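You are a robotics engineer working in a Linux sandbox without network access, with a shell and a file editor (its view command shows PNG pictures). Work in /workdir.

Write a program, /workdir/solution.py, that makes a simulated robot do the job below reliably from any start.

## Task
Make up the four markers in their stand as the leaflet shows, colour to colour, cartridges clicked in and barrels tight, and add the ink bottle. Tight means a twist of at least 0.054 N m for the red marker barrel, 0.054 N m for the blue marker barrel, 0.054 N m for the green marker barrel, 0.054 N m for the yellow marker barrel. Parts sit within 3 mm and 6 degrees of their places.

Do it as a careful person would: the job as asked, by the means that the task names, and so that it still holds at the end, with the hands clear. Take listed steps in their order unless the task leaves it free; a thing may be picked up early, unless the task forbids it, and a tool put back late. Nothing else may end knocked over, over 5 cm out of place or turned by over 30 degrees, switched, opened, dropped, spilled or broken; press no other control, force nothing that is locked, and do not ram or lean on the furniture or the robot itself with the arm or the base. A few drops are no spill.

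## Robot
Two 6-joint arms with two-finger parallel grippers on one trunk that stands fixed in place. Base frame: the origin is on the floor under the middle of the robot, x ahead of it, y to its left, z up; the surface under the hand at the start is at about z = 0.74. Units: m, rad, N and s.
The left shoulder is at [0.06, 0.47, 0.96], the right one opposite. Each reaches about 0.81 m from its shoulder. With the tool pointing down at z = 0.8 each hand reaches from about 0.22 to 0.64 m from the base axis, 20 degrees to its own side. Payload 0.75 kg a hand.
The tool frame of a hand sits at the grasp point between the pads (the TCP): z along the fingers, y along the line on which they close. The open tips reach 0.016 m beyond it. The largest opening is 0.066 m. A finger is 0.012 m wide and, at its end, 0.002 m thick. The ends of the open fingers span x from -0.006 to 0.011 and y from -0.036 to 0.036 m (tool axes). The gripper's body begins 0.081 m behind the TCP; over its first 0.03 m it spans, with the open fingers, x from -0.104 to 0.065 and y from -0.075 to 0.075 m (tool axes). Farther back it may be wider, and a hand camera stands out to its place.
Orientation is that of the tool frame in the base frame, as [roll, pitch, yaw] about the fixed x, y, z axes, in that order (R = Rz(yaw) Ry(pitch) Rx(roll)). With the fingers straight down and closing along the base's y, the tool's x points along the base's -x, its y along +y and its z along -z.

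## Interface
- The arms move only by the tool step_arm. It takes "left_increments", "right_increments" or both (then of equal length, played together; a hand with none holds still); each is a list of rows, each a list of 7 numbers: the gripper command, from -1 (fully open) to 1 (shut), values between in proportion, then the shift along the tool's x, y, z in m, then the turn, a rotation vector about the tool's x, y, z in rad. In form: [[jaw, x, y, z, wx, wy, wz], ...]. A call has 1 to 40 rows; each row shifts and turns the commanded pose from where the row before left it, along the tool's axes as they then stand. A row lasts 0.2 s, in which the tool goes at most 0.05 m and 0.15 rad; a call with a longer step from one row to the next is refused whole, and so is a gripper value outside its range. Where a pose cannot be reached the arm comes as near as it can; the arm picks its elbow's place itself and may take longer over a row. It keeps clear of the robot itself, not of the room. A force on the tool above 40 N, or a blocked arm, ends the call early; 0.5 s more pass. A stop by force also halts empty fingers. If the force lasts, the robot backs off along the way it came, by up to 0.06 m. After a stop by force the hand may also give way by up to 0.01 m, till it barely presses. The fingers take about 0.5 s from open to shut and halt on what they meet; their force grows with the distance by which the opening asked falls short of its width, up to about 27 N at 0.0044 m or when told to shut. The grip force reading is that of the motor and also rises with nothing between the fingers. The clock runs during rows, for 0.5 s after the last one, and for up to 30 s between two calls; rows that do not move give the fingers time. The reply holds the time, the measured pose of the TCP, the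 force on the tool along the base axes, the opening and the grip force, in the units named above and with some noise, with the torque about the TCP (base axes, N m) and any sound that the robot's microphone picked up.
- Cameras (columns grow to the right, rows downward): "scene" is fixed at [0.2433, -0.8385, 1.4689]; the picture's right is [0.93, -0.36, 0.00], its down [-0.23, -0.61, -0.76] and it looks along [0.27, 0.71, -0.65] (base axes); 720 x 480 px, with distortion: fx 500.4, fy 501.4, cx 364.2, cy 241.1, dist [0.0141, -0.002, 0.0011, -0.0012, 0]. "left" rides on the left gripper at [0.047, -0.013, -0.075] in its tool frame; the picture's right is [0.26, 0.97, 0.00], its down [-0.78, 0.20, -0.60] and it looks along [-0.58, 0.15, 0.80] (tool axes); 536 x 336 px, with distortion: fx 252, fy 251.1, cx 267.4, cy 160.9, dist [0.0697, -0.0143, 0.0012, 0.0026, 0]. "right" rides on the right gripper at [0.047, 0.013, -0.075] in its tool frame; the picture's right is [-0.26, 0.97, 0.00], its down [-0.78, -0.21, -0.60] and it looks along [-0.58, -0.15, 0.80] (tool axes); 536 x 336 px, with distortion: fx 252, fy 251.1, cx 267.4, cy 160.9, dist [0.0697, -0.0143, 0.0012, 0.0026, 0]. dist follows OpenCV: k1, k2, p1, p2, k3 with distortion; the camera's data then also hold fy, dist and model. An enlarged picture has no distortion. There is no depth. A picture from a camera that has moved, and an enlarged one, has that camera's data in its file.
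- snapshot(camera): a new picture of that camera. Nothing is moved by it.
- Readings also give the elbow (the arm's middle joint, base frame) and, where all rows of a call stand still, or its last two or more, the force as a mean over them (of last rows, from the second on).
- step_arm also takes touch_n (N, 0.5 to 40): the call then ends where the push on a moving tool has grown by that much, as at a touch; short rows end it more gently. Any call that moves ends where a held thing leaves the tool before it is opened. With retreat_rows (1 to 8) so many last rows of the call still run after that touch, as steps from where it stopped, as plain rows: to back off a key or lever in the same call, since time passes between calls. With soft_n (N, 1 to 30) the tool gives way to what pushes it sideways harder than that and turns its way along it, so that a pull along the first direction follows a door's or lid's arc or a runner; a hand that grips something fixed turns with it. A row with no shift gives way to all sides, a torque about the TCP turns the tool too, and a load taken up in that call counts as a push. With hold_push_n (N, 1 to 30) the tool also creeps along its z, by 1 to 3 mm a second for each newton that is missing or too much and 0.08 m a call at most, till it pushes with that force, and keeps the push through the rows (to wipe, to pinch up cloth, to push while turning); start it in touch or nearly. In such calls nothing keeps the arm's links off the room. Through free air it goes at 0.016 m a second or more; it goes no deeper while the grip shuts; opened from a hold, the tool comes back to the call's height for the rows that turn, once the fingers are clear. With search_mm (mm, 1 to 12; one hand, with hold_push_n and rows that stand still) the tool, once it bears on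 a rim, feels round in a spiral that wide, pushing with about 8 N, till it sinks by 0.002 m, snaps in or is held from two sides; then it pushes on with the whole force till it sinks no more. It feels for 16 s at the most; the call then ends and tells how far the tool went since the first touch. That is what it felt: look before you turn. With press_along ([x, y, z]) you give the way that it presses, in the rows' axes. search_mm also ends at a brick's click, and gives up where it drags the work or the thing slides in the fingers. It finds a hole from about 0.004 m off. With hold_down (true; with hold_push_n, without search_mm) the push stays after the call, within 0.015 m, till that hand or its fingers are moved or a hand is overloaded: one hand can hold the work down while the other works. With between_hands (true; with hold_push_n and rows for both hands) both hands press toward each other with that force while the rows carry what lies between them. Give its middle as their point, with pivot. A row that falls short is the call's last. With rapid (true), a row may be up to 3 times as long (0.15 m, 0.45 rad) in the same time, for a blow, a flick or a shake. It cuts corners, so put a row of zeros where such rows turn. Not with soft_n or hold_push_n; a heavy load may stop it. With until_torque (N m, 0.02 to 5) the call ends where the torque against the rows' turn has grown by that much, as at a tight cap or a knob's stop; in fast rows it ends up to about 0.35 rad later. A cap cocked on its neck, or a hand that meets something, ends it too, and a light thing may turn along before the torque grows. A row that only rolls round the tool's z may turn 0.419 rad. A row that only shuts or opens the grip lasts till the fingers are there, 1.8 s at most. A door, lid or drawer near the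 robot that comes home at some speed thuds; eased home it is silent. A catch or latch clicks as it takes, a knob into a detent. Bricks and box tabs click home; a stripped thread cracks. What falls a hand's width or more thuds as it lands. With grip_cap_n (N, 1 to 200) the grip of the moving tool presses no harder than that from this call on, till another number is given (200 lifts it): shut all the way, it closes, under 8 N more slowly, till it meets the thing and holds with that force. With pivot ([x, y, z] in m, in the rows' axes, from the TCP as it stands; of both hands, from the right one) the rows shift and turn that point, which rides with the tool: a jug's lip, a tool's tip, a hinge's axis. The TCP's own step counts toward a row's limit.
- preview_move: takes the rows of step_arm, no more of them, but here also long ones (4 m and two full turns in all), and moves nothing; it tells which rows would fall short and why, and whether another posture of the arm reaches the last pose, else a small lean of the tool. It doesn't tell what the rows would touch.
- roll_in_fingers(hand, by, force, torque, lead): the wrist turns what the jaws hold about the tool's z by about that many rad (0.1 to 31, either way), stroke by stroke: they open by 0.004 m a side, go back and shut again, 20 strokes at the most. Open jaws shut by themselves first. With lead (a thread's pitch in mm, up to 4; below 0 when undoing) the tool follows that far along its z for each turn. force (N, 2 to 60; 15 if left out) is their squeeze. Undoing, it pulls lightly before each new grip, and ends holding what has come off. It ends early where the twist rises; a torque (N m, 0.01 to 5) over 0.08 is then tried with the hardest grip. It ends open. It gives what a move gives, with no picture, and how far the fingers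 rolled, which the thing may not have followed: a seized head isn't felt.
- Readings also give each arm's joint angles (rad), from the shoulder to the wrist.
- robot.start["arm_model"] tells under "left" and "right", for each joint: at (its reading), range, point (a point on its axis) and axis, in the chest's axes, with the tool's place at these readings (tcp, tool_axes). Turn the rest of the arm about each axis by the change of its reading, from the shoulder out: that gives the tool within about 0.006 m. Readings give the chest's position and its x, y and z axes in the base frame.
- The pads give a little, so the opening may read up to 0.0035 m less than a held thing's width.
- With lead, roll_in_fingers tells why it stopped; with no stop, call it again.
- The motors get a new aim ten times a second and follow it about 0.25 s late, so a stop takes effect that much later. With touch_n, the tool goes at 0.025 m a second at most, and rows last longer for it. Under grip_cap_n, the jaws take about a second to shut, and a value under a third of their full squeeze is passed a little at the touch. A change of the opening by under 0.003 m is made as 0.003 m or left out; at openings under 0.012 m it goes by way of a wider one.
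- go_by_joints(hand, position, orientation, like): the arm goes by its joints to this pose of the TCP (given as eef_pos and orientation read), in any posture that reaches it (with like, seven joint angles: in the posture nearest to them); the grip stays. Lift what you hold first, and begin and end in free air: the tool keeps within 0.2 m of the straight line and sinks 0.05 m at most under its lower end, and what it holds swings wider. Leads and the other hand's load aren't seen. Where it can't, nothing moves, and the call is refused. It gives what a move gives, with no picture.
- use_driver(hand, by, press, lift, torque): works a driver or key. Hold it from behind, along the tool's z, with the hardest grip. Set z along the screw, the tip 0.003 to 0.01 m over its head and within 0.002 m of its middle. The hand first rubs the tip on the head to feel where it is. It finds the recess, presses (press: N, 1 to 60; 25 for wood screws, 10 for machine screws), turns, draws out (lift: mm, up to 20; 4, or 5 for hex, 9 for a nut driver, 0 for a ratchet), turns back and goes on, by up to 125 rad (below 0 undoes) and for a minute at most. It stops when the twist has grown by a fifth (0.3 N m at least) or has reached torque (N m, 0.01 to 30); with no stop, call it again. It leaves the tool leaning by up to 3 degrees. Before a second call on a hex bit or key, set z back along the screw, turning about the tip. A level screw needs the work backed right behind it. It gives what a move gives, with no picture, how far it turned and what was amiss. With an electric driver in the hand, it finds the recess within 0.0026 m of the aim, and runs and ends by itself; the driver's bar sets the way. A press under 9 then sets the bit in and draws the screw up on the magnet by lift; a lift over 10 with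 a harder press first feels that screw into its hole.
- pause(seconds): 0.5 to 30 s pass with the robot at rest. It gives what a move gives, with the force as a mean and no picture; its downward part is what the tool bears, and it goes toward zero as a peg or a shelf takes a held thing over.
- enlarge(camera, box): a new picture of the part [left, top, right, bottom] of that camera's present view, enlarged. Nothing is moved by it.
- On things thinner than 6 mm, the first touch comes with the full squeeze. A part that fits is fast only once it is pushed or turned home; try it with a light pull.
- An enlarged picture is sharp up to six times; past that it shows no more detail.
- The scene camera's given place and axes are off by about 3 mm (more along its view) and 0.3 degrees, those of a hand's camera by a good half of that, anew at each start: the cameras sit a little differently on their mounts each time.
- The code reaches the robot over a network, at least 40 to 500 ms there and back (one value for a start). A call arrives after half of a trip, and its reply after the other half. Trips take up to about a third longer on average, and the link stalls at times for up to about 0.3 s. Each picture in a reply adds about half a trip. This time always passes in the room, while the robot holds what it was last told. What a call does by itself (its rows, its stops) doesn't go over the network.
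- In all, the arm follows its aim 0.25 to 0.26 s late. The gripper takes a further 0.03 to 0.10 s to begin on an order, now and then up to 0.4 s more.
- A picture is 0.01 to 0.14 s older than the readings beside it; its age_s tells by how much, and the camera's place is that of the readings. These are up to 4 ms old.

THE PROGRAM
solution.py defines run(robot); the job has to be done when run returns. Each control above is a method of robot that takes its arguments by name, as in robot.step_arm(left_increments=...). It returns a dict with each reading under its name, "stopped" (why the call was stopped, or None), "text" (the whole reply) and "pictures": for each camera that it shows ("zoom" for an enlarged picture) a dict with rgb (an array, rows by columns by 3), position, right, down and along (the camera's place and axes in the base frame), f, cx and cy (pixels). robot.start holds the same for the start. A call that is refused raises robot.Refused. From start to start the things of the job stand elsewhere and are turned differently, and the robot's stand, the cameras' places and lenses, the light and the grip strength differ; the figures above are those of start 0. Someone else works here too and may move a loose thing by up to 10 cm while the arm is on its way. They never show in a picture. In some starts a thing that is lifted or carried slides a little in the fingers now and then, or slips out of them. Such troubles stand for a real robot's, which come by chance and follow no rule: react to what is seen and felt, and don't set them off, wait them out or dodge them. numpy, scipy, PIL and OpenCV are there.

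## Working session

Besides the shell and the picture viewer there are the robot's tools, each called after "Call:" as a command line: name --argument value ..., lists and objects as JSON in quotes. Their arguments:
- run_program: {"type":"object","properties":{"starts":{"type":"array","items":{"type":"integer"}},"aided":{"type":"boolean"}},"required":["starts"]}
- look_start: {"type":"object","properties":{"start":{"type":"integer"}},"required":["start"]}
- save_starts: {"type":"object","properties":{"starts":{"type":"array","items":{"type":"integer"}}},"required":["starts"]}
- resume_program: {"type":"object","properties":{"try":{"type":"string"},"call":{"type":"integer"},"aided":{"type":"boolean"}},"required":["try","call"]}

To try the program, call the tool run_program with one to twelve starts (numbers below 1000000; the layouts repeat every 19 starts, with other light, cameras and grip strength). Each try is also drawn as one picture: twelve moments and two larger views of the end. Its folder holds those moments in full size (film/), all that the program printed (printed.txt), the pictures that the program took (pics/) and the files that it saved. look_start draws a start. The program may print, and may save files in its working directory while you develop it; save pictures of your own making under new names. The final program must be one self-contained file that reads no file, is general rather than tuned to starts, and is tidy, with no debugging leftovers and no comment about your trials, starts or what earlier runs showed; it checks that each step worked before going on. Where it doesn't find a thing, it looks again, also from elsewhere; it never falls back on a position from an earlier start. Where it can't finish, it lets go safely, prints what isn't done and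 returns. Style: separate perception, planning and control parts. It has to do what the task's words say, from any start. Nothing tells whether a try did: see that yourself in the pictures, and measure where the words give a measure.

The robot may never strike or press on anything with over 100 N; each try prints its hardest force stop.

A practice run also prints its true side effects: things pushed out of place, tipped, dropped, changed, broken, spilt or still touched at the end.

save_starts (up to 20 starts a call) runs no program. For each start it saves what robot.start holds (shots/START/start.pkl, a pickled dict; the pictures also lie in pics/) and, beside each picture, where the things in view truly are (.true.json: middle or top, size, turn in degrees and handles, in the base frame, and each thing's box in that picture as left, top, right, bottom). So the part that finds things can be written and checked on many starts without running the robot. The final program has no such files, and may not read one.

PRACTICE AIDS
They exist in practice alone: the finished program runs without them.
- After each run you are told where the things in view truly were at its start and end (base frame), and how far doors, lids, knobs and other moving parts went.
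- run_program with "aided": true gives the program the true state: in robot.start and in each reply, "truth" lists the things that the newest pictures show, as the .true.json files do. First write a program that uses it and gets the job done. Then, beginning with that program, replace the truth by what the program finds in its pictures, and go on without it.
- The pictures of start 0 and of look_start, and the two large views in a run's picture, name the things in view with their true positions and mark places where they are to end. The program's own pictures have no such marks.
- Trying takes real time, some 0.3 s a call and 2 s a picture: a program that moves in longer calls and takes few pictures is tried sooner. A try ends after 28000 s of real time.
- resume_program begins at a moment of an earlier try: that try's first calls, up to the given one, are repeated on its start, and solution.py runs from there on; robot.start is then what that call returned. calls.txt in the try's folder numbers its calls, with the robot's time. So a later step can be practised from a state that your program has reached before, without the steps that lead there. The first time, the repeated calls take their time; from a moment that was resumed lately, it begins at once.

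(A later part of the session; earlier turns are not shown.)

```bash
cd /workdir && cat src/f_plan.py
```

```text
# ======================================================================
# Planning: the scene, and what the hand would touch in it
# ======================================================================


BODY_FRONT, BODY_TOP = 0.19, 0.855   # the robot's own trunk, with the margin that the arms keep from it
SEAT_HEIGHT = {NIB: -0.030, CARTRIDGE: 0.012, BARREL: 0.012, BOTTLE: -0.012}   # of each part's foot, over the stand's top


def frustum(z0, x0, y0, z1, x1, y1, spacing):
    """Points all over a block with a rectangle at each end; lengths in mm, the result in m."""
    counts = [int(size / spacing) + 2 for size in (np.ptp([*x0, *x1]), np.ptp([*y0, *y1]), abs(z1 - z0))]
    u, v, w = (grid.ravel() for grid in np.meshgrid(*(np.linspace(0, 1, count) for count in counts)))
    ends = [np.column_stack([x[0] + u * (x[1] - x[0]), y[0] + v * (y[1] - y[0]), np.full(len(u), z)])
            for x, y, z in ((x0, y0, z0), (x1, y1, z1))]
    return (ends[0] + w[:, None] * (ends[1] - ends[0]))[(u * (1 - u) * v * (1 - v) * w * (1 - w)) == 0] / 1000


def block(x, y, z, spacing=11):
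    return frustum(z[0], x, y, z[1], x, y, spacing)


def finger_points(fineness):
    return np.vstack([frustum(17.4, (-1.7, 8), (0, 2), 0, (-8, 11.6), (0, 9.5), 5 / fineness),
                      frustum(0, (-8, 11.6), (0, 9.5), -25, (-19, 18), (2, 21), 8 / fineness),
                      frustum(-25, (-24, 24), (3, 24), -68, (-30, 32), (6, 31), 11 / fineness)])


FINGER, FINE_FINGER = finger_points(1), finger_points(3)
HAND_BODY = np.vstack([block((-38, 35), (-81, 81), (-65, -100)), block((35, 69), (-32, 32), (-62, -92)),
                       block((-113, -60), (-28, 28), (-86, -137)), block((-60, 15), (-30, 30), (-100, -130), 15),
                       block((-40, 40), (-40, 40), (-130, -240), 20)])


def hand_points(opening, finger=FINGER):
    finger = finger + EY * opening / 2
    return np.vstack([finger, finger * [1, -1, 1], HAND_BODY])


def box_distance(points, half):
    beyond = np.abs(points) - half
    return np.linalg.norm(np.maximum(beyond, 0), axis=-1) + np.minimum(beyond.max(-1), 0)


class Part:
    """A part and its pose, which is None while the part is in a hand or its whereabouts are unknown."""

    def __init__(self, shape, colour=None, T=None):
        self.shape, self.colour, self.T = shape, colour, T
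        self.name = f"{colour} {shape.kind}" if colour else shape.kind
        self.in_stand = self.clicked = self.done = False
        self.last_seen, self.setbacks = None, 0

    def lose(self):
        self.last_seen, self.T, self.in_stand, self.done = self.middle, None, False, False

    @property
    def middle(self):
        return apply(self.T, EZ * self.shape.length / 2)

    @property
    def upright(self):
        return self.T[2, 2] > 0.8

    def distance(self, points):
        local = apply(inv(self.T), points)
        low, high, radius = self.shape.cylinders.T
        out = np.hypot(local[:, 0], local[:, 1])[:, None] - radius
        beyond = np.maximum(low - local[:, 2:], local[:, 2:] - high)
        return float(np.min(np.hypot(np.maximum(out, 0), np.maximum(beyond, 0)) + np.minimum(np.maximum(out, beyond), 0)))


class Scene:
    """What is known of the things on the table."""

    def __init__(self):
        self.stand = None
        self.parts = {(shape, colour): Part(shape, colour) for shape in (NIB, CARTRIDGE, BARREL) for colour in COLOURS}
        self.parts[BOTTLE, None] = Part(BOTTLE)
        self.collars, self.boards = [], {}
        self.front, self.back = 0.3, 0.62
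        self.unseen = 0.84   # the height up to which things that haven't been found yet may stand
        self.level = 0.0   # how much higher than their nominal heights the floors appeared at the last close look

    def things(self):
        return [part for part in [*self.parts.values(), *self.collars] if part.T is not None]

    def floors_near(self, point):
        """The heights that a part seen at about a point may rest on."""
        return sorted(set(self.floor(point + 0.015 * ring(4))))

    def in_work_area(self, point):
        return self.front - 0.1 < point[0] < self.back - 0.02 and abs(point[1]) < 0.9

    def on_board(self, point):
        return self.floor(point) == BOARD_TOP

    def add_collars(self, poses):
        for T in poses:
            if all(norm(T[:3, 3] - old.T[:3, 3]) > 0.018 for old in self.collars):
                self.collars.append(Part(COLLAR, None, T))

    def rest(self, part, T, close=False):
        """Take a loose part to be at a pose, set down flat if it nearly is. A close look tells the floor's level."""
        part.T, part.in_stand = T, False
        axis = EZ if part.upright else unit(T[:3, 2] * [1, 1, 0])
        under = part.shape.length / 2 if part.upright else part.shape.radius
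        afloat = part.middle[2] - under - self.floor(part.middle)
        if angle_between(axis, T[:3, 2]) < 0.09 and abs(afloat) < 0.006:
            if close:
                self.level = float(np.clip(afloat, -0.003, 0.003))
            middle = part.middle + EZ * (self.level - afloat)
            part.T = pose(turn_between(T[:3, 2], axis) @ T[:3, :3], middle - axis * part.shape.length / 2)

    def put_stand(self, T):
        """Take the stand, with all that is in it, to be at a new pose."""
        T = stand_pose(place_of(T))
        for part in self.things():
            if part.in_stand:
                part.T = T @ inv(self.stand) @ part.T
        self.stand = T

    def seat(self, part, stand=None):
        """A part's pose once it is in place."""
        x = RECESS_X if part.shape is BOTTLE else SOCKET_X[part.colour]
        return (self.stand if stand is None else stand) @ shift(x, 0.0, SEAT_HEIGHT[part.shape])

    def put_in(self, part):
        part.T, part.in_stand = self.seat(part), True

    def filled(self):
        return [part.colour or "bottle" for part in self.things() if part.in_stand]

    def floor(self, points):
        """Height of the table, or of the board or the stand on it, under points."""
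        points = np.asarray(points, float)
        height = np.full(points.shape[:-1], TABLE_Z)
        tops = [(board, BOARD_HALF, BOARD_TOP) for board in self.boards.values()] + [(self.stand, STAND_HALF, STAND_TOP)]
        for T, half, top in tops:
            height[np.all(np.abs(apply(inv(T), points)[..., :2]) < half, axis=-1)] = top
        return height

    def clearance(self, points, ignore=(), enough=0.03):
        """Least distance of points from the scene, up to `enough`; `ignore` may hold parts, "stand" and "floor"."""
        least = min(enough, np.min(self.back + 0.25 * (points[:, 2] - TABLE_Z) - points[:, 0]))
        points = points[points[:, 2] < 0.885 + enough]
        if not len(points):
            return least
        least = min(least, np.min(np.maximum(points[:, 0] - BODY_FRONT, points[:, 2] - BODY_TOP)),
                    points[:, 2].min() - self.unseen)
        if "floor" not in ignore:
            least = min(least, np.min(points[:, 2] - self.floor(points)) - self.level)
        if "stand" not in ignore:
            local = apply(inv(self.stand), points) + EZ * STAND_HEIGHT / 2
            least = min(least, box_distance(local, (*STAND_HALF, STAND_HEIGHT / 2)).min())
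        for part in self.things():
            if part not in ignore:
                near = np.abs(points - part.middle).max(1) < part.shape.length / 2 + part.shape.radius + max(least, 0)
                if near.any():
                    least = min(least, part.distance(points[near]) + (0.0 if part.upright else 0.002))
        return least


def grasp_pose(lean, height, pad=PAD):
    """A part's pose in the tool frame when pinched at a height; at a positive lean its foot is on the camera's side."""
    up = np.array([-math.sin(lean), 0.0, -math.cos(lean)])
    return pose(np.column_stack([EY, np.cross(up, EY), up]), pad - up * height)


def arm_points(kin, q, points):
    """Points over an arm's forearm and its hand."""
    elbow, wrist = kin.chain(q)[:2]
    forearm = np.linspace(elbow, wrist, 12)[:, None] + 0.035 * np.vstack([np.eye(3), -np.eye(3)])
    return np.vstack([forearm.reshape(-1, 3), apply(kin.forward(q), points)])


def route(kin, scene, start, goal, points, others, margin=0.012):
    """Joint stations that take the hand through free air, clear of the `others` points too, or None."""
    others = cKDTree(others)

    def gap(q):
        cloud = arm_points(kin, q, points)
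        return min(scene.clearance(cloud), others.query(cloud, distance_upper_bound=0.06)[0].min() - 0.02)

    def free(a, b):
        count = int(np.max(np.abs(b - a) * [30, 30, 25, 8, 12, 8])) + 2
        needed = np.minimum(margin, np.minimum(gap(a) + 0.004 * np.arange(count), gap(b) + 0.004 * np.arange(count)[::-1]))
        return all(gap(a + (b - a) * k / (count - 1)) > needed[k] - 0.003 for k in range(count))

    def lifted(q, height):
        over = kin.inverse(raised(kin.forward(q), height))
        return over if over is not None else q - np.array([0, height / 0.5, 0, 0, 0, 0])

    if free(start, goal):
        return [goal]
    for height in (0.04, 0.08, 0.13, 0.2):
        first, last = lifted(start, height), lifted(goal, height)
        if free(start, first) and free(last, goal):
            for tuck in (0.0, 0.25, 0.5):
                middle = (first + last) / 2 - np.array([0, tuck, -0.5 * tuck, 0, 0, 0])
                if free(first, middle) and free(middle, last):
                    return [first, middle, last, goal]
    return None


def merit(kin, scene, poses, points, ignore=()):
    """How good a run of tool poses is for the arm's joints and for clearance (up to 2), or None if it won't do."""
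    leeway, gap = 0.25, 0.008
    joints = [kin.inverse(T, 0.04) for T in poses]
    if any(q is None for q in joints) or np.ptp(joints, axis=0).max() > 0.9:
        return None
    for T, q in zip(poses, joints):
        leeway, gap = min(leeway, kin.leeway(q)), scene.clearance(apply(T, points), ignore, gap)
        if gap < 0.0012:
            return None
    return math.sqrt(leeway / 0.25) + math.sqrt(gap / 0.008)


class Pick:
    """A way to pinch a part: the arm, the tool's pose, the part's width there and the opening to come in with."""

    def __init__(self, merit, kin, tool, width, opening):
        self.merit, self.kin, self.tool, self.width, self.opening = merit, kin, tool, width, opening
        self.leave = None   # where the part is to be put down again, if it is only being moved


def best_pick(options):
    return max(options, key=lambda pick: pick.merit, default=None)


def best_of(ways):
    return max(ways, key=lambda way: way[0], default=None)


def try_pick(kin, scene, part, tool, width, cost=0.0):
    """The pick near a tool pose with the widest opening that there is room for, if there is any."""
    if tool[2, 2] > -0.5 or kin.inverse(tool, 0.04) is None:
        return None
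    for slack in (0.016, 0.011, 0.007):
        opening = min(width + slack, FULL_OPENING)
        tips = apply(tool, [[x, side * opening / 2, TIP_Z] for side in (-1, 1) for x in TIP_X])
        lift = max(0.0, np.max(scene.floor(tips) + scene.level + 0.0025 - tips[:, 2]))
        if not part.upright and tips[:, 2].reshape(2, 2).min(1).mean() + lift > apply(tool, PAD)[2] - 0.0018:
            continue
        T = raised(tool, lift)
        poses = [T, backed(T, 0.02), backed(T, 0.05), raised(T, GRIPS[part.shape][3])]
        value = merit(kin, scene, poses, hand_points(opening), [part])
        if value is not None:
            return Pick(value + 40 * slack - cost, kin, T, width, opening)
    return None


def picks(kin, scene, part, lean, height, cost=0.0):
    """The ways to pinch a part across its axis at a height, the fingers leaning to it by an angle."""
    low, high, radii = part.shape.cylinders.T
    width = 2 * radii[(high > height - 0.0065) & (part.upright | (low < height + 0.0065))].max()
    if not part.upright:
        level = math.atan2(-part.T[2, 0], part.T[2, 1])
        turns = [(level + flip + tilt, 3 * abs(tilt)) for flip in (0.0, math.pi) for tilt in (0.0, -0.15, 0.15)]
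    elif part.shape is NIB:
        turns = [(turn, 0.0) for turn in np.arange(6) * math.pi / 3 + math.pi / 6]
    else:
        turns = [(turn, 0.0) for turn in np.arange(24) * math.pi / 12]
    options = (try_pick(kin, scene, part, turned(part.T, turn) @ inv(grasp_pose(math.radians(lean), height)), width,
                        cost + extra) for turn, extra in turns)
    return [pick for pick in options if pick]


def lengthwise_picks(kin, scene, part, cost):
    """The ways to pinch a short lying part by its two ends."""
    if part.upright or part.shape.length > FULL_OPENING - 0.01:
        return []
    options = []
    for sign, tilt in itertools.product((1, -1), (0.0, -0.3, 0.3)):
        y = sign * part.T[:3, 2]
        z = rot(y * tilt) @ unit(y * y[2] - EZ)
        tool = pose(np.column_stack([np.cross(y, z), y, z]), part.middle) @ pose(p=-PAD)
        options.append(try_pick(kin, scene, part, tool, part.shape.length, cost + abs(tilt)))
    return [pick for pick in options if pick]


def placements(kin, scene, part, grasp, target, turns, lift, ignore=()):
    """The ways (merit, tool pose) to put a held part at a target, turned about its axis by any of the given angles."""
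    points = hand_points(2 * part.shape.radius + 0.009)
    for turn in turns:
        tool = turned(target, turn) @ inv(grasp)
        value = merit(kin, scene, [tool, backed(tool, 0.03), raised(tool, lift)], points, [part, *ignore])
        if value is not None:
            yield value, tool


def in_sight(view, points):
    """Share of some points that a picture shows clear of its borders and of the fingers."""
    pixels = view.pixels(points)
    ahead = apply(inv(view.frame), points)[:, 2] > 0.02
    return float(np.mean(ahead & view.inside(pixels, 8) & (view.sample(pixels, view.hidden) < 0.5)))


def facing(mount, target, azimuth, elevation, distance, spin=0.0, row=-0.22):
    """The tool pose whose camera looks down at a target, which then shows a little above the picture's middle."""
    ray = mount[:3, :3] @ unit([0.0, row, 1.0])
    sight = flat(azimuth) * math.cos(elevation) - EZ * math.sin(elevation)
    R = pointing(azimuth, 0.0, spin)
    R = turn_between(R @ ray, sight) @ R
    return pose(R, target - distance * sight - R @ mount[:3, 3])


def viewpoints(kin, mount, scene, target, distances, points, elevations=(0.8, 1.1, 1.4)):
    """Joint angles from which the hand's camera has a target in view, with the hand well clear of everything."""
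    found = []
    for distance, elevation, azimuth, spin in itertools.product(
            distances, elevations, np.arange(12) * math.pi / 6, np.arange(4) * math.pi / 2):
        tool = facing(mount, target, azimuth, elevation, distance, spin)
        q = kin.inverse(tool, 0.15) if tool[2, 2] < -0.6 else None
        if q is not None and abs(q[3]) < 1.8 and abs(q[5]) < 2.6:
            cloud = apply(tool, points)
            if cloud[:, 2].min() > 0.85 and scene.clearance(cloud) > 0.025:
                found.append(q)
    return found


def effort(a, b):
    return norm((a - b) * [2.0, 2.0, 2.0, 1.0, 1.0, 0.7])


def varied_tour(options, start, count):
    """Some of the given joint angles, as unlike each other as may be, in a handy order."""
    chosen, tour = [min(options, key=lambda q: effort(q, start))], [start]
    while len(chosen) < count:
        chosen.append(max(options, key=lambda q: min(effort(q, other) for other in chosen)))
    while chosen:
        tour.append(chosen.pop(int(np.argmin([effort(q, tour[-1]) for q in chosen]))))
    return tour[1:]


# Per kind of part: the height at which to pinch it, the leans of the fingers to it (degrees, the best first) when
# it stands and when it lies, and how far to lift it.
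GRIPS = {NIB: (0.038, (30, 20, 40, 50, 10, 0), (48, 52, 44, 56, 60, 64), 0.04),
         CARTRIDGE: (0.053, (15, 20, 10, 25, 30, 0, 36, 42), (50, 54, 46, 58, 62), 0.035),
         BARREL: (0.070, (0, 10, 20, 30, 40), (50, 54, 46, 58, 62), 0.045),
         BOTTLE: (0.055, (0, 10, 20, 30, 40), (50, 54, 46, 58, 62), 0.04)}
OFFER_LEANS = (110, 120, 100, 130, 90)   # of fingers that take a lying part to hand it on, away from its top
OFFER_HEIGHT = {NIB: 0.023, CARTRIDGE: 0.030, BARREL: 0.038, BOTTLE: 0.022}
MEETING_HEIGHT, MEETING_SLACK = 0.90, 0.012
HOVER = 0.004   # of a part's foot over what it goes into


def entry_height(shape):
    """How far over its seat a part is when its foot is level with the top of what it goes into."""
    below = {CARTRIDGE: NIB, BARREL: CARTRIDGE}.get(shape)
    return (SEAT_HEIGHT[below] + below.length if below else 0.0) - SEAT_HEIGHT[shape]


def best_seating(kin, scene, part, grasp):
    """The best way (merit, tool pose) to bring a part in a given grasp to its seat, or None."""
    turns = np.arange(6) * math.pi / 3 if part.shape is NIB else np.arange(24) * math.pi / 12
    short = 0.005 if part.shape is NIB else 0.0
    options = placements(kin, scene, part, grasp, raised(scene.seat(part), short), turns,
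                         entry_height(part.shape) + HOVER + 0.01 - short)
    return best_of((value, raised(tool, -short)) for value, tool in options)


def best_transfer(kin, scene, part, quick=False):
    """The best pick from which a part can go straight to its seat, or None."""
    height, standing, lying_down, _ = GRIPS[part.shape]
    leans, options = standing if part.upright else lying_down, []
    for rank, lean in enumerate(leans[:3] if quick else leans):
        pick = best_pick(picks(kin, scene, part, lean, height, 0.06 * rank))
        seating = pick and best_seating(kin, scene, part, inv(pick.tool) @ part.T)
        if seating:
            pick.merit += seating[0] - 2
            options.append(pick)
    return best_pick(options)


def free_spots(scene, part, near):
    """Places on the boards and on the table next to them with room for a part, the nearest to a point first."""
    spots = []
    for board in scene.boards.values():
        for x, y in itertools.product(np.arange(-0.12, 0.13, 0.03), np.arange(-0.21, 0.22, 0.03)):
            spot = apply(board, [x, y, 0.0])
            around = spot + ring(8) * (part.shape.length / 2 + 0.008)
            floors = scene.floor(around)
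            spot[2] = around[:, 2] = floors.max() + 0.01
            if np.ptp(floors) == 0 and floors[0] < STAND_TOP and around[:, 0].min() > scene.front + 0.01:
                if scene.clearance(np.vstack([around, spot]), [part, "floor"]) > 0.008:
                    spots.append(spot - EZ * 0.01)
    return sorted(spots, key=lambda spot: norm(spot - near))


def best_restaging(kin, scene, part, onward):
    """A pick that moves a part to where `onward()` finds a good way to take it, or None."""
    height, standing, _, lift = GRIPS[part.shape]
    if part.upright:
        options = [pick for rank, lean in enumerate(standing) for pick in picks(kin, scene, part, lean, height, 0.06 * rank)]
    else:
        options = lengthwise_picks(kin, scene, part, 0.7)
        for lean, share in itertools.product((90, 75, 105, 60, 120), (0.6, 0.75, 0.45, 0.87, 0.96)):
            cost = 0.004 * abs(lean - 90) + abs(share - 0.6)
            options += picks(kin, scene, part, lean, share * part.shape.length, cost)
    pick = best_pick(options)
    if pick is None:
        return None
    was, ways = part.T, []
    ground = pose(p=[*part.middle[:2], apply(was, part.shape.hull())[:, 2].min()])
    for rank, spot in enumerate(free_spots(scene, part, part.middle)[::2]):
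        for turn in np.arange(-3, 5) * math.pi / 4:
            move = pose(rot(EZ * turn), spot) @ inv(ground)
            tool = move @ pick.tool
            down = merit(kin, scene, [tool, raised(tool, lift)], hand_points(pick.opening), [part, "floor"])
            if down is not None:
                part.T = move @ was
                following = onward()
                part.T = was
                if following:
                    ways.append((down + following.merit - 0.03 * rank - 0.03 * abs(turn), move @ was))
        if len(ways) > 8:
            break
    if not ways:
        return None
    pick.leave = best_of(ways)[1]
    return pick


def meetings(shape, given):
    """The grasps (merit, grasp) in which a second hand can take a part by its top from a hand that holds it."""
    width = 2 * shape.radius
    other = cKDTree(apply(inv(given), hand_points(width + 0.004, FINE_FINGER)))
    points, found = np.vstack([hand_points(width), hand_points(width + MEETING_SLACK)]), []
    needed = np.where(points[:, 2] > -0.012, 0.0025, 0.012)
    turns = np.arange(6) * math.pi / 3 + math.pi / 6 if shape is NIB else np.arange(12) * math.pi / 6
    for lean, turn in itertools.product((0, 15, 30), turns):
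        grasp = turned(grasp_pose(math.radians(lean), GRIPS[shape][0]), turn)
        room = min(np.min(other.query(apply(inv(grasp), points - EZ * back), distance_upper_bound=0.04)[0] / needed)
                   for back in (0.0, 0.015, 0.04))
        if room > 1:
            found.append((0.5 * min(room, 2.5) - 0.02 * abs(lean - 15), grasp))
    return sorted(found, key=lambda way: -way[0])


def best_handover(giver, taker, scene, part, given):
    """The best way (merit, giver's tool pose, taker's grasp) to pass a held part on in the air, or None."""
    ways, side = [], np.sign(taker.shoulder[1])
    for value, grasp in meetings(part.shape, given):
        seating = best_seating(taker, scene, part, grasp)
        if seating is None:
            continue
        for x, azimuth, tilt, spin in itertools.product((0.37, 0.43), -side * np.radians([60, 90, 120]),
                                                        (0.4, 0.7, 1.0), np.arange(12) * math.pi / 6):
            taking = pose(pointing(azimuth, tilt, spin), [x, 0.0, MEETING_HEIGHT])
            giving = taking @ grasp @ inv(given)
            joints = [giver.inverse(giving, 0.15), taker.inverse(taking, 0.15)]
            if all(q is not None for q in joints) and giver.inverse(backed(giving, 0.08), 0.1) is not None:
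                if taker.inverse(backed(taking, 0.08), 0.1) is not None:
                    ease = sum(min(kin.leeway(q), 0.4) - 0.1 * abs(q[3]) for kin, q in zip((giver, taker), joints))
                    ways.append((value + seating[0] + ease, giving, grasp))
        if len(ways) > 40:
            break
    for way in sorted(ways, key=lambda way: -way[0]):
        if all(scene.clearance(apply(T, hand_points(0.03))) > 0.02 for T in (way[1], way[1] @ given @ inv(way[2]))):
            return way
    return None


def best_offer(giver, taker, scene, part, quick=False):
    """The best pick of a lying part from which the other hand can take it over and seat it, or None."""
    options = [pick for rank, lean in enumerate(OFFER_LEANS[:1] if quick else OFFER_LEANS) for sign in (1, -1)
               for pick in picks(giver, scene, part, sign * lean, OFFER_HEIGHT[part.shape], 0.08 * rank)]
    for pick in sorted(options, key=lambda pick: -pick.merit)[:4]:
        if quick or best_handover(giver, taker, scene, part, inv(pick.tool) @ part.T):
            return pick
    return None


def best_fetch(arms, scene, part, quick=False):
    """The best pick by one of the arms (left, right) from which a part gets to its seat, or None."""
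    options = []
    for giver, taker in (arms, arms[::-1]):
        ways = [(best_transfer(giver, scene, part, quick), giver, 0.0 if part.upright else 1.5)]
        if not part.upright:
            ways.append((best_offer(giver, taker, scene, part, quick), taker, 0.0))
        for pick, seater, cost in ways:
            if pick:
                pick.merit -= cost + 0.5 * (seater is arms[0])
                options.append(pick)
    return best_pick(options)


def best_move(arms, scene, parts):
    """Which of some loose parts to take next and how: on to its seat if any can be, else to a better place."""
    options = [(part, best_fetch(arms, scene, part)) for part in parts]
    if not any(pick for _, pick in options):
        options = [(part, best_restaging(kin, scene, part, lambda: best_fetch(arms, scene, part, True)))
                   for part in parts for kin in arms]
    return max(((part, pick) for part, pick in options if pick), default=(None, None),
               key=lambda option: option[1].merit - option[0].setbacks)


def best_laying(kin, scene, part, grasp):
    """The pose in which to leave a held part at a free spot so that it has the least way to fall, or None."""
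    points, ways = hand_points(2 * part.shape.radius + 0.012), []
    hull = apply(grasp, part.shape.hull())
    for spot in free_spots(scene, part, kin.shoulder + 0.45 * EX)[:12]:
        for tilt, spin in itertools.product((0.0, 0.45, 0.9), np.arange(4) * math.pi / 2):
            R = pointing(heading(spot - kin.shoulder), tilt, spin)
            middle, under = R @ hull.mean(0), min((hull @ R[2]).min(), (points @ R[2]).min() - 0.004)
            tool = pose(R, spot - [middle[0], middle[1], under])
            value = merit(kin, scene, [tool, raised(tool, 0.04)], points, [part])
            if value is not None:
                ways.append((value - 100 * (middle[2] - under), tool @ grasp))
    return best_of(ways)[1] if ways else None
```

```bash
cd /workdir && cat src/f_shove.py; cat tools/dev.py tools/m.py tools/b.sh tools/t15.py tools/sim.py
```

```text
# ======================================================================
# Planning: sliding the stand. Points on the table are complex numbers; a place is a middle and a heading.
# ======================================================================

STAND_GYRATION = 0.124   # the lever at which the stand turns as readily as it slides
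FINGERTIP = np.array([0.003, 0.0, TIP_Z])
STROKE_STEP, STROKE_STEPS = 0.0125, 14
SOCKETS = np.array(list(SOCKET_X.values()))


def planar(points):
    points = np.asarray(points)
    return points[..., 0] + 1j * points[..., 1]


def spatial(point, height=0.0):
    return np.array([point.real, point.imag, height])


def on_stand(middles, headings, points):
    return np.asarray(middles)[..., None] + np.exp(1j * np.asarray(headings))[..., None] * points


def outside(points, half):
    return np.maximum(np.abs(points.real) - half[0], np.abs(points.imag) - half[1])


def corners(half):
    return np.array([a * half[0] + 1j * b * half[1] for a in (-1, 1) for b in (-1, 1)])


def crowding(scene, middles, headings):
    """How far the stand at each of many places intrudes on the other things, or strays from the safe part of the table."""
    own = on_stand(middles, headings, corners(STAND_HALF))
    terms = [own.real.max(-1) - scene.back, scene.front + 0.06 - middles.real, BODY_FRONT + 0.02 - own.real.min(-1)]
    for board in scene.boards.values():
        middle, turn = planar(board[:3, 3]), planar(board[:3, 0])
        terms.append(0.004 - outside((own - middle) / turn, BOARD_HALF).min(-1))
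        local = (middle + turn * corners(BOARD_HALF) - middles[..., None]) * np.exp(-1j * headings)[..., None]
        terms.append(0.004 - outside(local, STAND_HALF).min(-1))
    for part in scene.things():
        if not part.in_stand and not scene.on_board(part.middle):
            local = (planar(part.middle) - middles) * np.exp(-1j * headings)
            terms.append(part.shape.length / 2 + 0.01 - outside(local, STAND_HALF))
    return np.maximum(np.max(terms, 0), 0.0)


def within_reach(scene, reaches):
    """A measure of how far places are from having all sockets over the table and within each (arm, distance) given."""
    def shortfall(middles, headings):
        sockets = on_stand(middles, headings, SOCKETS)
        terms = [np.abs(sockets - planar(kin.shoulder)).max(-1) - reach for kin, reach in reaches]
        return np.max(terms + [max(scene.front, BODY_FRONT + 0.09) - sockets.real.min(-1)], 0)
    return shortfall


def near_to(stand):
    """A measure of how far places are from being about a given one."""
    def shortfall(middles, headings):
        turn = wrap(headings - heading(stand[:3, 0]))
        return np.maximum(np.abs(middles - planar(stand[:3, 3])) - 0.03, 0.1 * (np.abs(turn) - 0.27))
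    return shortfall


def contacts(scene):
    """The ways to slide the stand: a point of it, a direction, a wall's inward normal (0 in a hole) and a cost."""
    holes = {"bottle": (RECESS_X, 0.0), "red": (SOCKET_X["red"], 0.5)}
    ways = [(x, np.exp(1j * angle), 0, cost) for name, (x, cost) in holes.items() if name not in scene.filled()
            for angle in np.arange(24) * math.pi / 12]
    walls = [(x - normal * STAND_HALF[1], normal) for normal in (1j, -1j) for x in np.linspace(-0.11, 0.11, 7)]
    walls += [(1j * y - normal * STAND_HALF[0], normal) for normal in (1, -1) for y in (-0.02, 0.0, 0.02)]
    ways += [(point, normal * np.exp(1j * angle), normal, 0.2) for point, normal in walls for angle in (-0.35, 0.0, 0.35)]
    return [np.array(column) for column in zip(*ways)]


def slide(scene, arms, middles, headings):
    """Places and costs after every step of every straight stroke from each of some places (step, place, stroke)."""
    points, directions, normals, costs = contacts(scene)
    way = on_stand(0j, headings, directions)
    tip = on_stand(middles, headings, points)
    middles, headings = middles[:, None], headings[:, None]
    allowed, worst, trail = crowding(scene, middles, headings), np.zeros(way.shape), []
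    awkward = np.zeros((len(arms), *way.shape))
    for step in range(STROKE_STEPS):
        across = 1j * points * np.exp(1j * headings)
        force = way - across * (across.conj() * way).real / (STAND_GYRATION ** 2 + np.abs(points) ** 2)
        slipping = (force * (normals * np.exp(1j * headings)).conj()).real < 0.88 * np.abs(force * normals)
        middles = middles + STROKE_STEP * force
        headings = headings + STROKE_STEP * (across.conj() * force).real / STAND_GYRATION ** 2
        worst = np.maximum(worst, 100 * (crowding(scene, middles, headings) - allowed) + 99 * slipping)
        for k, kin in enumerate(arms):
            for at in (tip + way * STROKE_STEP * (step + 1), tip - way * 0.02 * np.abs(normals)):
                out = at - planar(kin.shoulder)
                lean = np.maximum(np.abs(out) - 0.575, 0) / 0.2
                overhang = lean * np.maximum(-(way.conj() * out).real / np.abs(out), 0)
                beyond = (lean > 0.75) | (overhang > 0.5) | (at.real < BODY_FRONT + 0.025)
                awkward[k] = np.maximum(awkward[k], overhang + 99 * beyond)
        trail.append((middles, headings, 1 + costs + 0.03 * step + worst + awkward.min(0)))
    return [np.array(column) for column in zip(*trail)]


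class Stroke:
    """A straight run of the shut fingers, in a hole of the stand or against its side."""

    def __init__(self, scene, contact, steps, middle, heading_after):
        point, direction, normal, _ = (column[contact] for column in contacts(scene))
        self.way = scene.stand[:3, :3] @ spatial(direction)
        self.in_hole, self.stand = normal == 0, stand_pose([middle.real, middle.imag, heading_after])
        play, depth = (-0.005, 0.02) if not self.in_hole else (0.012, 0.010) if point == RECESS_X else (0.0, 0.006)
        at = apply(scene.stand, spatial(point, -depth))
        self.start = at if self.in_hole else at - 0.022 * (scene.stand[:3, :3] @ spatial(normal))
        self.stations = [at + self.way * play, at + self.way * (play + steps * STROKE_STEP)]
        self.kin = self.R = None

    def tools(self, R):
        return [pose(R, point) @ pose(p=-FINGERTIP) for point in (self.start, *self.stations)]

    def choose_hand(self, scene, arms):
        """Find the arm and the orientation that suit the stroke best. Returns whether there are any."""
        points, before, options = hand_points(0.0), scene.stand, []
        for kin, lean, veer, spin in itertools.product(arms, np.radians([0, 10, 20, 30, 40]), (0.0, -0.8, 0.8, -1.6, 1.6),
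                                                       np.arange(8) * math.pi / 4):
            R = pointing(heading(self.start - kin.shoulder) + veer, lean, spin)
            tools = self.tools(R)
            joints = [kin.inverse(T, 0.05) for T in (raised(tools[0], 0.06), tools[0], tools[2], raised(tools[2], 0.06))]
            overhang = -R[:, 2] @ self.way + 0.1 * (1 - R[:, 0] @ self.way)
            if all(q is not None for q in joints) and np.ptp(joints, axis=0).max() < 0.9 and overhang < 0.55:
                ease = min(0.2, *(kin.leeway(q) for q in joints))
                options.append((3 * ease - 2 * max(overhang, 0) - 0.3 * lean - 0.1 * abs(joints[1][5]), kin, R))
        for _, kin, R in sorted(options, key=lambda option: -option[0])[:60]:
            gaps = []
            for stand, T in zip((before, before, self.stand), self.tools(R)):
                scene.put_stand(stand)
                gaps += [scene.clearance(apply(T, points), ["stand", "floor"]),
                         scene.clearance(apply(T, points[points[:, 2] < -0.03]))]
            scene.put_stand(before)
            if min(gaps) > 0.008:
                self.kin, self.R = kin, R
                return True
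        return False


def next_stroke(scene, arms, shortfall):
    """The first stroke of the cheapest run of strokes that does away with a shortfall, or None."""
    middles, headings = planar(scene.stand[None, :3, 3]), np.array([heading(scene.stand[:3, 0])])
    idle, spent, firsts = 100 * (shortfall(middles, headings)[0] + 0.015), np.zeros(1), None
    for depth in range(4):
        middles, headings, costs = slide(scene, arms, middles, headings)
        spent = (costs + spent[:, None]).ravel()
        if depth == 0:
            openings, best = (middles[:, 0], headings[:, 0]), np.full(spent.shape, math.inf)
        firsts = np.arange(len(spent)) if depth == 0 else np.broadcast_to(firsts[:, None], costs.shape).ravel()
        middles, headings = middles.ravel(), headings.ravel()
        total = spent + 100 * np.maximum(shortfall(middles, headings) + 0.015, 0) + 100 * crowding(scene, middles, headings)
        np.minimum.at(best, firsts, total)
        order = np.argsort(total)[:6000]
        cells = np.round(np.column_stack([middles.real, middles.imag, 0.12 * headings])[order] / 0.02)
        beam = order[np.sort(np.unique(cells, axis=0, return_index=True)[1])[:60]]
        middles, headings, spent, firsts = middles[beam], headings[beam], spent[beam], firsts[beam]
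    for first in np.argsort(best)[:25]:
        step, contact = np.unravel_index(first, openings[0].shape)
        stroke = Stroke(scene, contact, step + 1, openings[0][step, contact], openings[1][step, contact])
        if best[first] < idle + 4 and stroke.choose_hand(scene, arms):
            return stroke
    return None
import sys,pickle,glob,os
sys.path.insert(0,'/workdir/tools')
from pic import load,last,Image
from mont import mont
from truth import truth
import numpy as np
np.set_printoptions(precision=4,suppress=True,linewidth=200)
for _f in sorted(glob.glob('/workdir/src/[a-z]_*.py')): exec(compile(open(_f).read(),_f,'exec'))
def rpose(r,h): return pose(Rotation.from_euler('xyz',r[h+'_orientation']).as_matrix(),r[h+'_eef_pos'])
def rq(r,h): return np.array(r[h+'_joint angles'])[[0,1,3,4,5,6]]
def draw(view,shape,T,reach=3,scale=1):
    im=cv2.resize(view.rgb.astype(np.uint8),None,fx=scale,fy=scale,interpolation=cv2.INTER_CUBIC)
    m=measure_outline(view,shape,T,reach)
    if m is None: return im
    for p,n,o,q in zip(m['pixels'],m['normals'],m['offsets'],m['quality']):
        c=(0,255,0) if q>.2 and abs(o)<1 else (255,255,0) if q>.2 else (255,0,255)
        x=(p+.5)*scale-.5; cv2.circle(im,(int(round(x[0]*8)),int(round(x[1]*8))),6,c,-1,shift=3)
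    return im
def groups(view,shape,T,reach=3,acc=None):
    m=measure_outline(view,shape,T,reach)
    mm=1000*np.linalg.norm(apply(inv(view.frame)@T,m['points']),axis=1)/view.focal[0]
    out={}
    for t in sorted(set(m['tags'])):
        k=(m['tags']==t)&(m['quality']>.2)
        if k.sum()>1:
            out[t]=round(float(np.median(m['offsets'][k]*mm[k])),2)
            if acc is not None: acc.setdefault(t,[]).append(out[t])
    return out
def getview(f):
    tag,d,x=pickle.load(open(f,'rb'));v=View.__new__(View);v.__dict__.update(d);v.rgb=v.rgb.astype(np.float32)
    if v.hidden is not None: v.hidden=v.hidden.astype(np.float32)
    v.maps={};v.tag=tag;v.x=x;v.file=f;return v
def views(pat='',run=None):
    run=last() if run is None else (run if '/' in str(run) else glob.glob(f'/workdir/runs/{run}*')[0])
    return [getview(f) for f in sorted(glob.glob(f'{run}/view_*{pat}*.pkl'))]
def u8(v): return v.rgb.astype(np.uint8)
def rectify(v,o,u,w,ur,wr,k,grid=10,gamma=1):
    U,W=np.meshgrid(np.arange(ur[0],ur[1],1/k),np.arange(wr[1],wr[0],-1/k))
    P=np.asarray(o)+U[...,None]*np.asarray(u)/1000+W[...,None]*np.asarray(w)/1000
    im=(255*(v.sample(v.pixels(P))/255)**gamma).astype(np.uint8).copy();g=im.copy()
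    for a in range(int(np.ceil(ur[0]/grid))*grid,ur[1],grid):
        x=int((a-ur[0])*k);cv2.line(g,(x,0),(x,9999),(255,0,255),1);cv2.putText(im,str(a),(x+1,10),0,.33,(255,0,255))
    for a in range(int(np.ceil(wr[0]/grid))*grid,wr[1],grid):
        y=int((wr[1]-a)*k);cv2.line(g,(0,y),(9999,y),(255,0,255),1);cv2.putText(im,str(a),(0,y-1),0,.33,(255,0,255))
    return cv2.addWeighted(im,.72,g,.28,0)
def mm(T): return (untwist(T)*[1000,1000,1000,57.3,57.3,57.3]).round(1)
exec(open('/workdir/exp/base3.py').read())
class _R: start=None
def state(run,tag): return restore(_R,glob.glob(f"/workdir/runs/{run}*/state_{tag}.pkl")[0])
exec(open('/workdir/tools/dev.py').read())
V=views('',os.environ.get('RUN'));sel=[]
for a in sys.argv[1:]:
    sel+=[v for v in V if (a.isdigit() and int(v.file.split('view_')[1][:3])==int(a)) or v.tag==a]
sel=(sel or V)[:12];ims=[]
for v in sel:
    K={k.kind:k for k in(NIB,CARTRIDGE,BARREL,BOTTLE)}.get(v.x.get('kind'));T=v.x.get('T')
    im=u8(v) if T is None or os.environ.get('RAW') else draw(v,(lambda e:K.outline(e,v.x['colour'])) if K else stand_outline,T)
    ims.append(cv2.resize(im,(536,336),interpolation=cv2.INTER_AREA))
print([v.file.split('view_')[1][:-4] for v in sel]);mont(ims,'v/a.png',min(3,len(ims)),float(os.environ.get('SC',.9)))
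#!/bin/bash
cd /workdir; cat src/[a-z]_*.py "$@" > solution.py
exec(open('/workdir/tools/sim.py').read().split("if __name__")[0]);exec(open('/workdir/tools/top.py').read())
rng=np.random.default_rng(int(os.environ.get('SEED',0)));ims=[]
def go(sc,arms,f,log,tr):
    for i in range(8):
        m,h=planar(sc.stand[:3,3]),heading(sc.stand[:3,0])
        if f(m,h)<=0: return
        s=next_stroke(sc,arms,f)
        if s is None: log.append(f'STUCK {f(m,h)*1000:.0f}');return
        n=norm(s.stations[1]-s.stations[0]);p=apply(inv(sc.stand),s.stations[0])
        log.append(f"{'L' if s.kin is arms[0] else 'R'}{('rec' if p[0]>0 else 'red') if s.in_hole else 'side'}{n*1000:.0f}/{math.degrees(angle_between(s.R[:,2],-EZ)):.0f}")
        sc.put_stand(stand_pose(place_of(s.stand)+rng.normal(0,1,3)*[.003+.05*n,.003+.05*n,.02+.6*n]));tr.append(sc.stand)
    log.append('MANY')
for s in map(int,sys.argv[1:] or range(19)):
    L,R,sc=layout(s);home=sc.stand;log=[];t0=time.time();tr=[]
    go(sc,(L,R),within_reach(sc,[(R,.58),(L,.725)]),log,tr);work=sc.stand;log.append('||');n=len(tr)
    for p in sc.parts.values(): p.T=sc.seat(p);p.in_stand=True
    go(sc,(L,R),near_to(home),log,tr)
    print(s,*log,round(time.time()-t0,1))
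    end=sc.stand;sc.put_stand(work)
    ims.append(top(sc,.15,.75,-.45,.3,400,text=str(s),stands=[(home,(0,0,0)),(end,(255,0,0))]))
mont(ims,'v/a.png',5,1)
exec(open('/workdir/tools/dev.py').read())
import time
def layout(s):
    t=truth(s);st=pickle.load(open(f'/workdir/shots/{s}/start.pkl','rb'))
    K={h:Kinematics(st['arm_model'][h],np.array([0,0,.96])) for h in('left','right')}
    sc=Scene();S=t['marker stand'];sc.stand=stand_pose([*S['centre'][:2],np.radians(S['yaw'])])
    b=t['parts board L'];B=sc.boards[1]=pose(rot(EZ*np.radians(b['yaw']+90)),[*b['centre'][:2],BOARD_TOP])
    if 'parts board R' in t: b=t['parts board R'];sc.boards[-1]=pose(rot(EZ*np.radians(b['yaw']+90)),[*b['centre'][:2],BOARD_TOP])
    else:
        c=np.mean([t[f'{c} marker barrel']['centre'] for c in COLOURS if f'{c} marker barrel' in t],0);sc.boards[-1]=pose(p=[c[0]+.06,c[1]-.017,BOARD_TOP])
    sc.add_collars([B@shift(x,y) for x,y in[(-.111,-.083),(-.041,-.084),(-.111,.067),(-.04,.067),(.055,-.089),(.055,-.031),(.055,.027),(.055,.085)]])
    for p in sc.parts.values():
        if p.name in t: sc.rest(p,true_pose(t[p.name],p.shape))
    sc.back=B[0,3]+.16+.075;sc.front=round((B[0,3]-.215)/.05,0)*.05-.01
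    return K['left'],K['right'],sc
if __name__=='__main__':
  for s in range(19):
    L,R,sc=layout(s);sc.stand=stand_pose([max(.38,sc.front+.08),-.08,.9]);log=[];t0=time.time()
    for i in range(10):
        P=[p for p in sc.things() if p.shape is NIB and not p.in_stand]
        if not P: break
        w=best_of((w[0],p) for p in P for w in [best_transfer(L,sc,p)] if w)
        if w: p=w[1];p.T=sc.seat(p);p.in_stand=True;log.append(f'{p.colour} {w[0]:.1f}');continue
        w=best_of((w[0],p,w) for p in P for w in [best_restaging(L,sc,p)] if w)
        if not w: log.append('STUCK');break
        sc.rest(w[1],w[2][3]);log.append(f're-{w[1].colour} op{w[2][2]*1000:.0f}')
    print(s,log,round(time.time()-t0,1))
```

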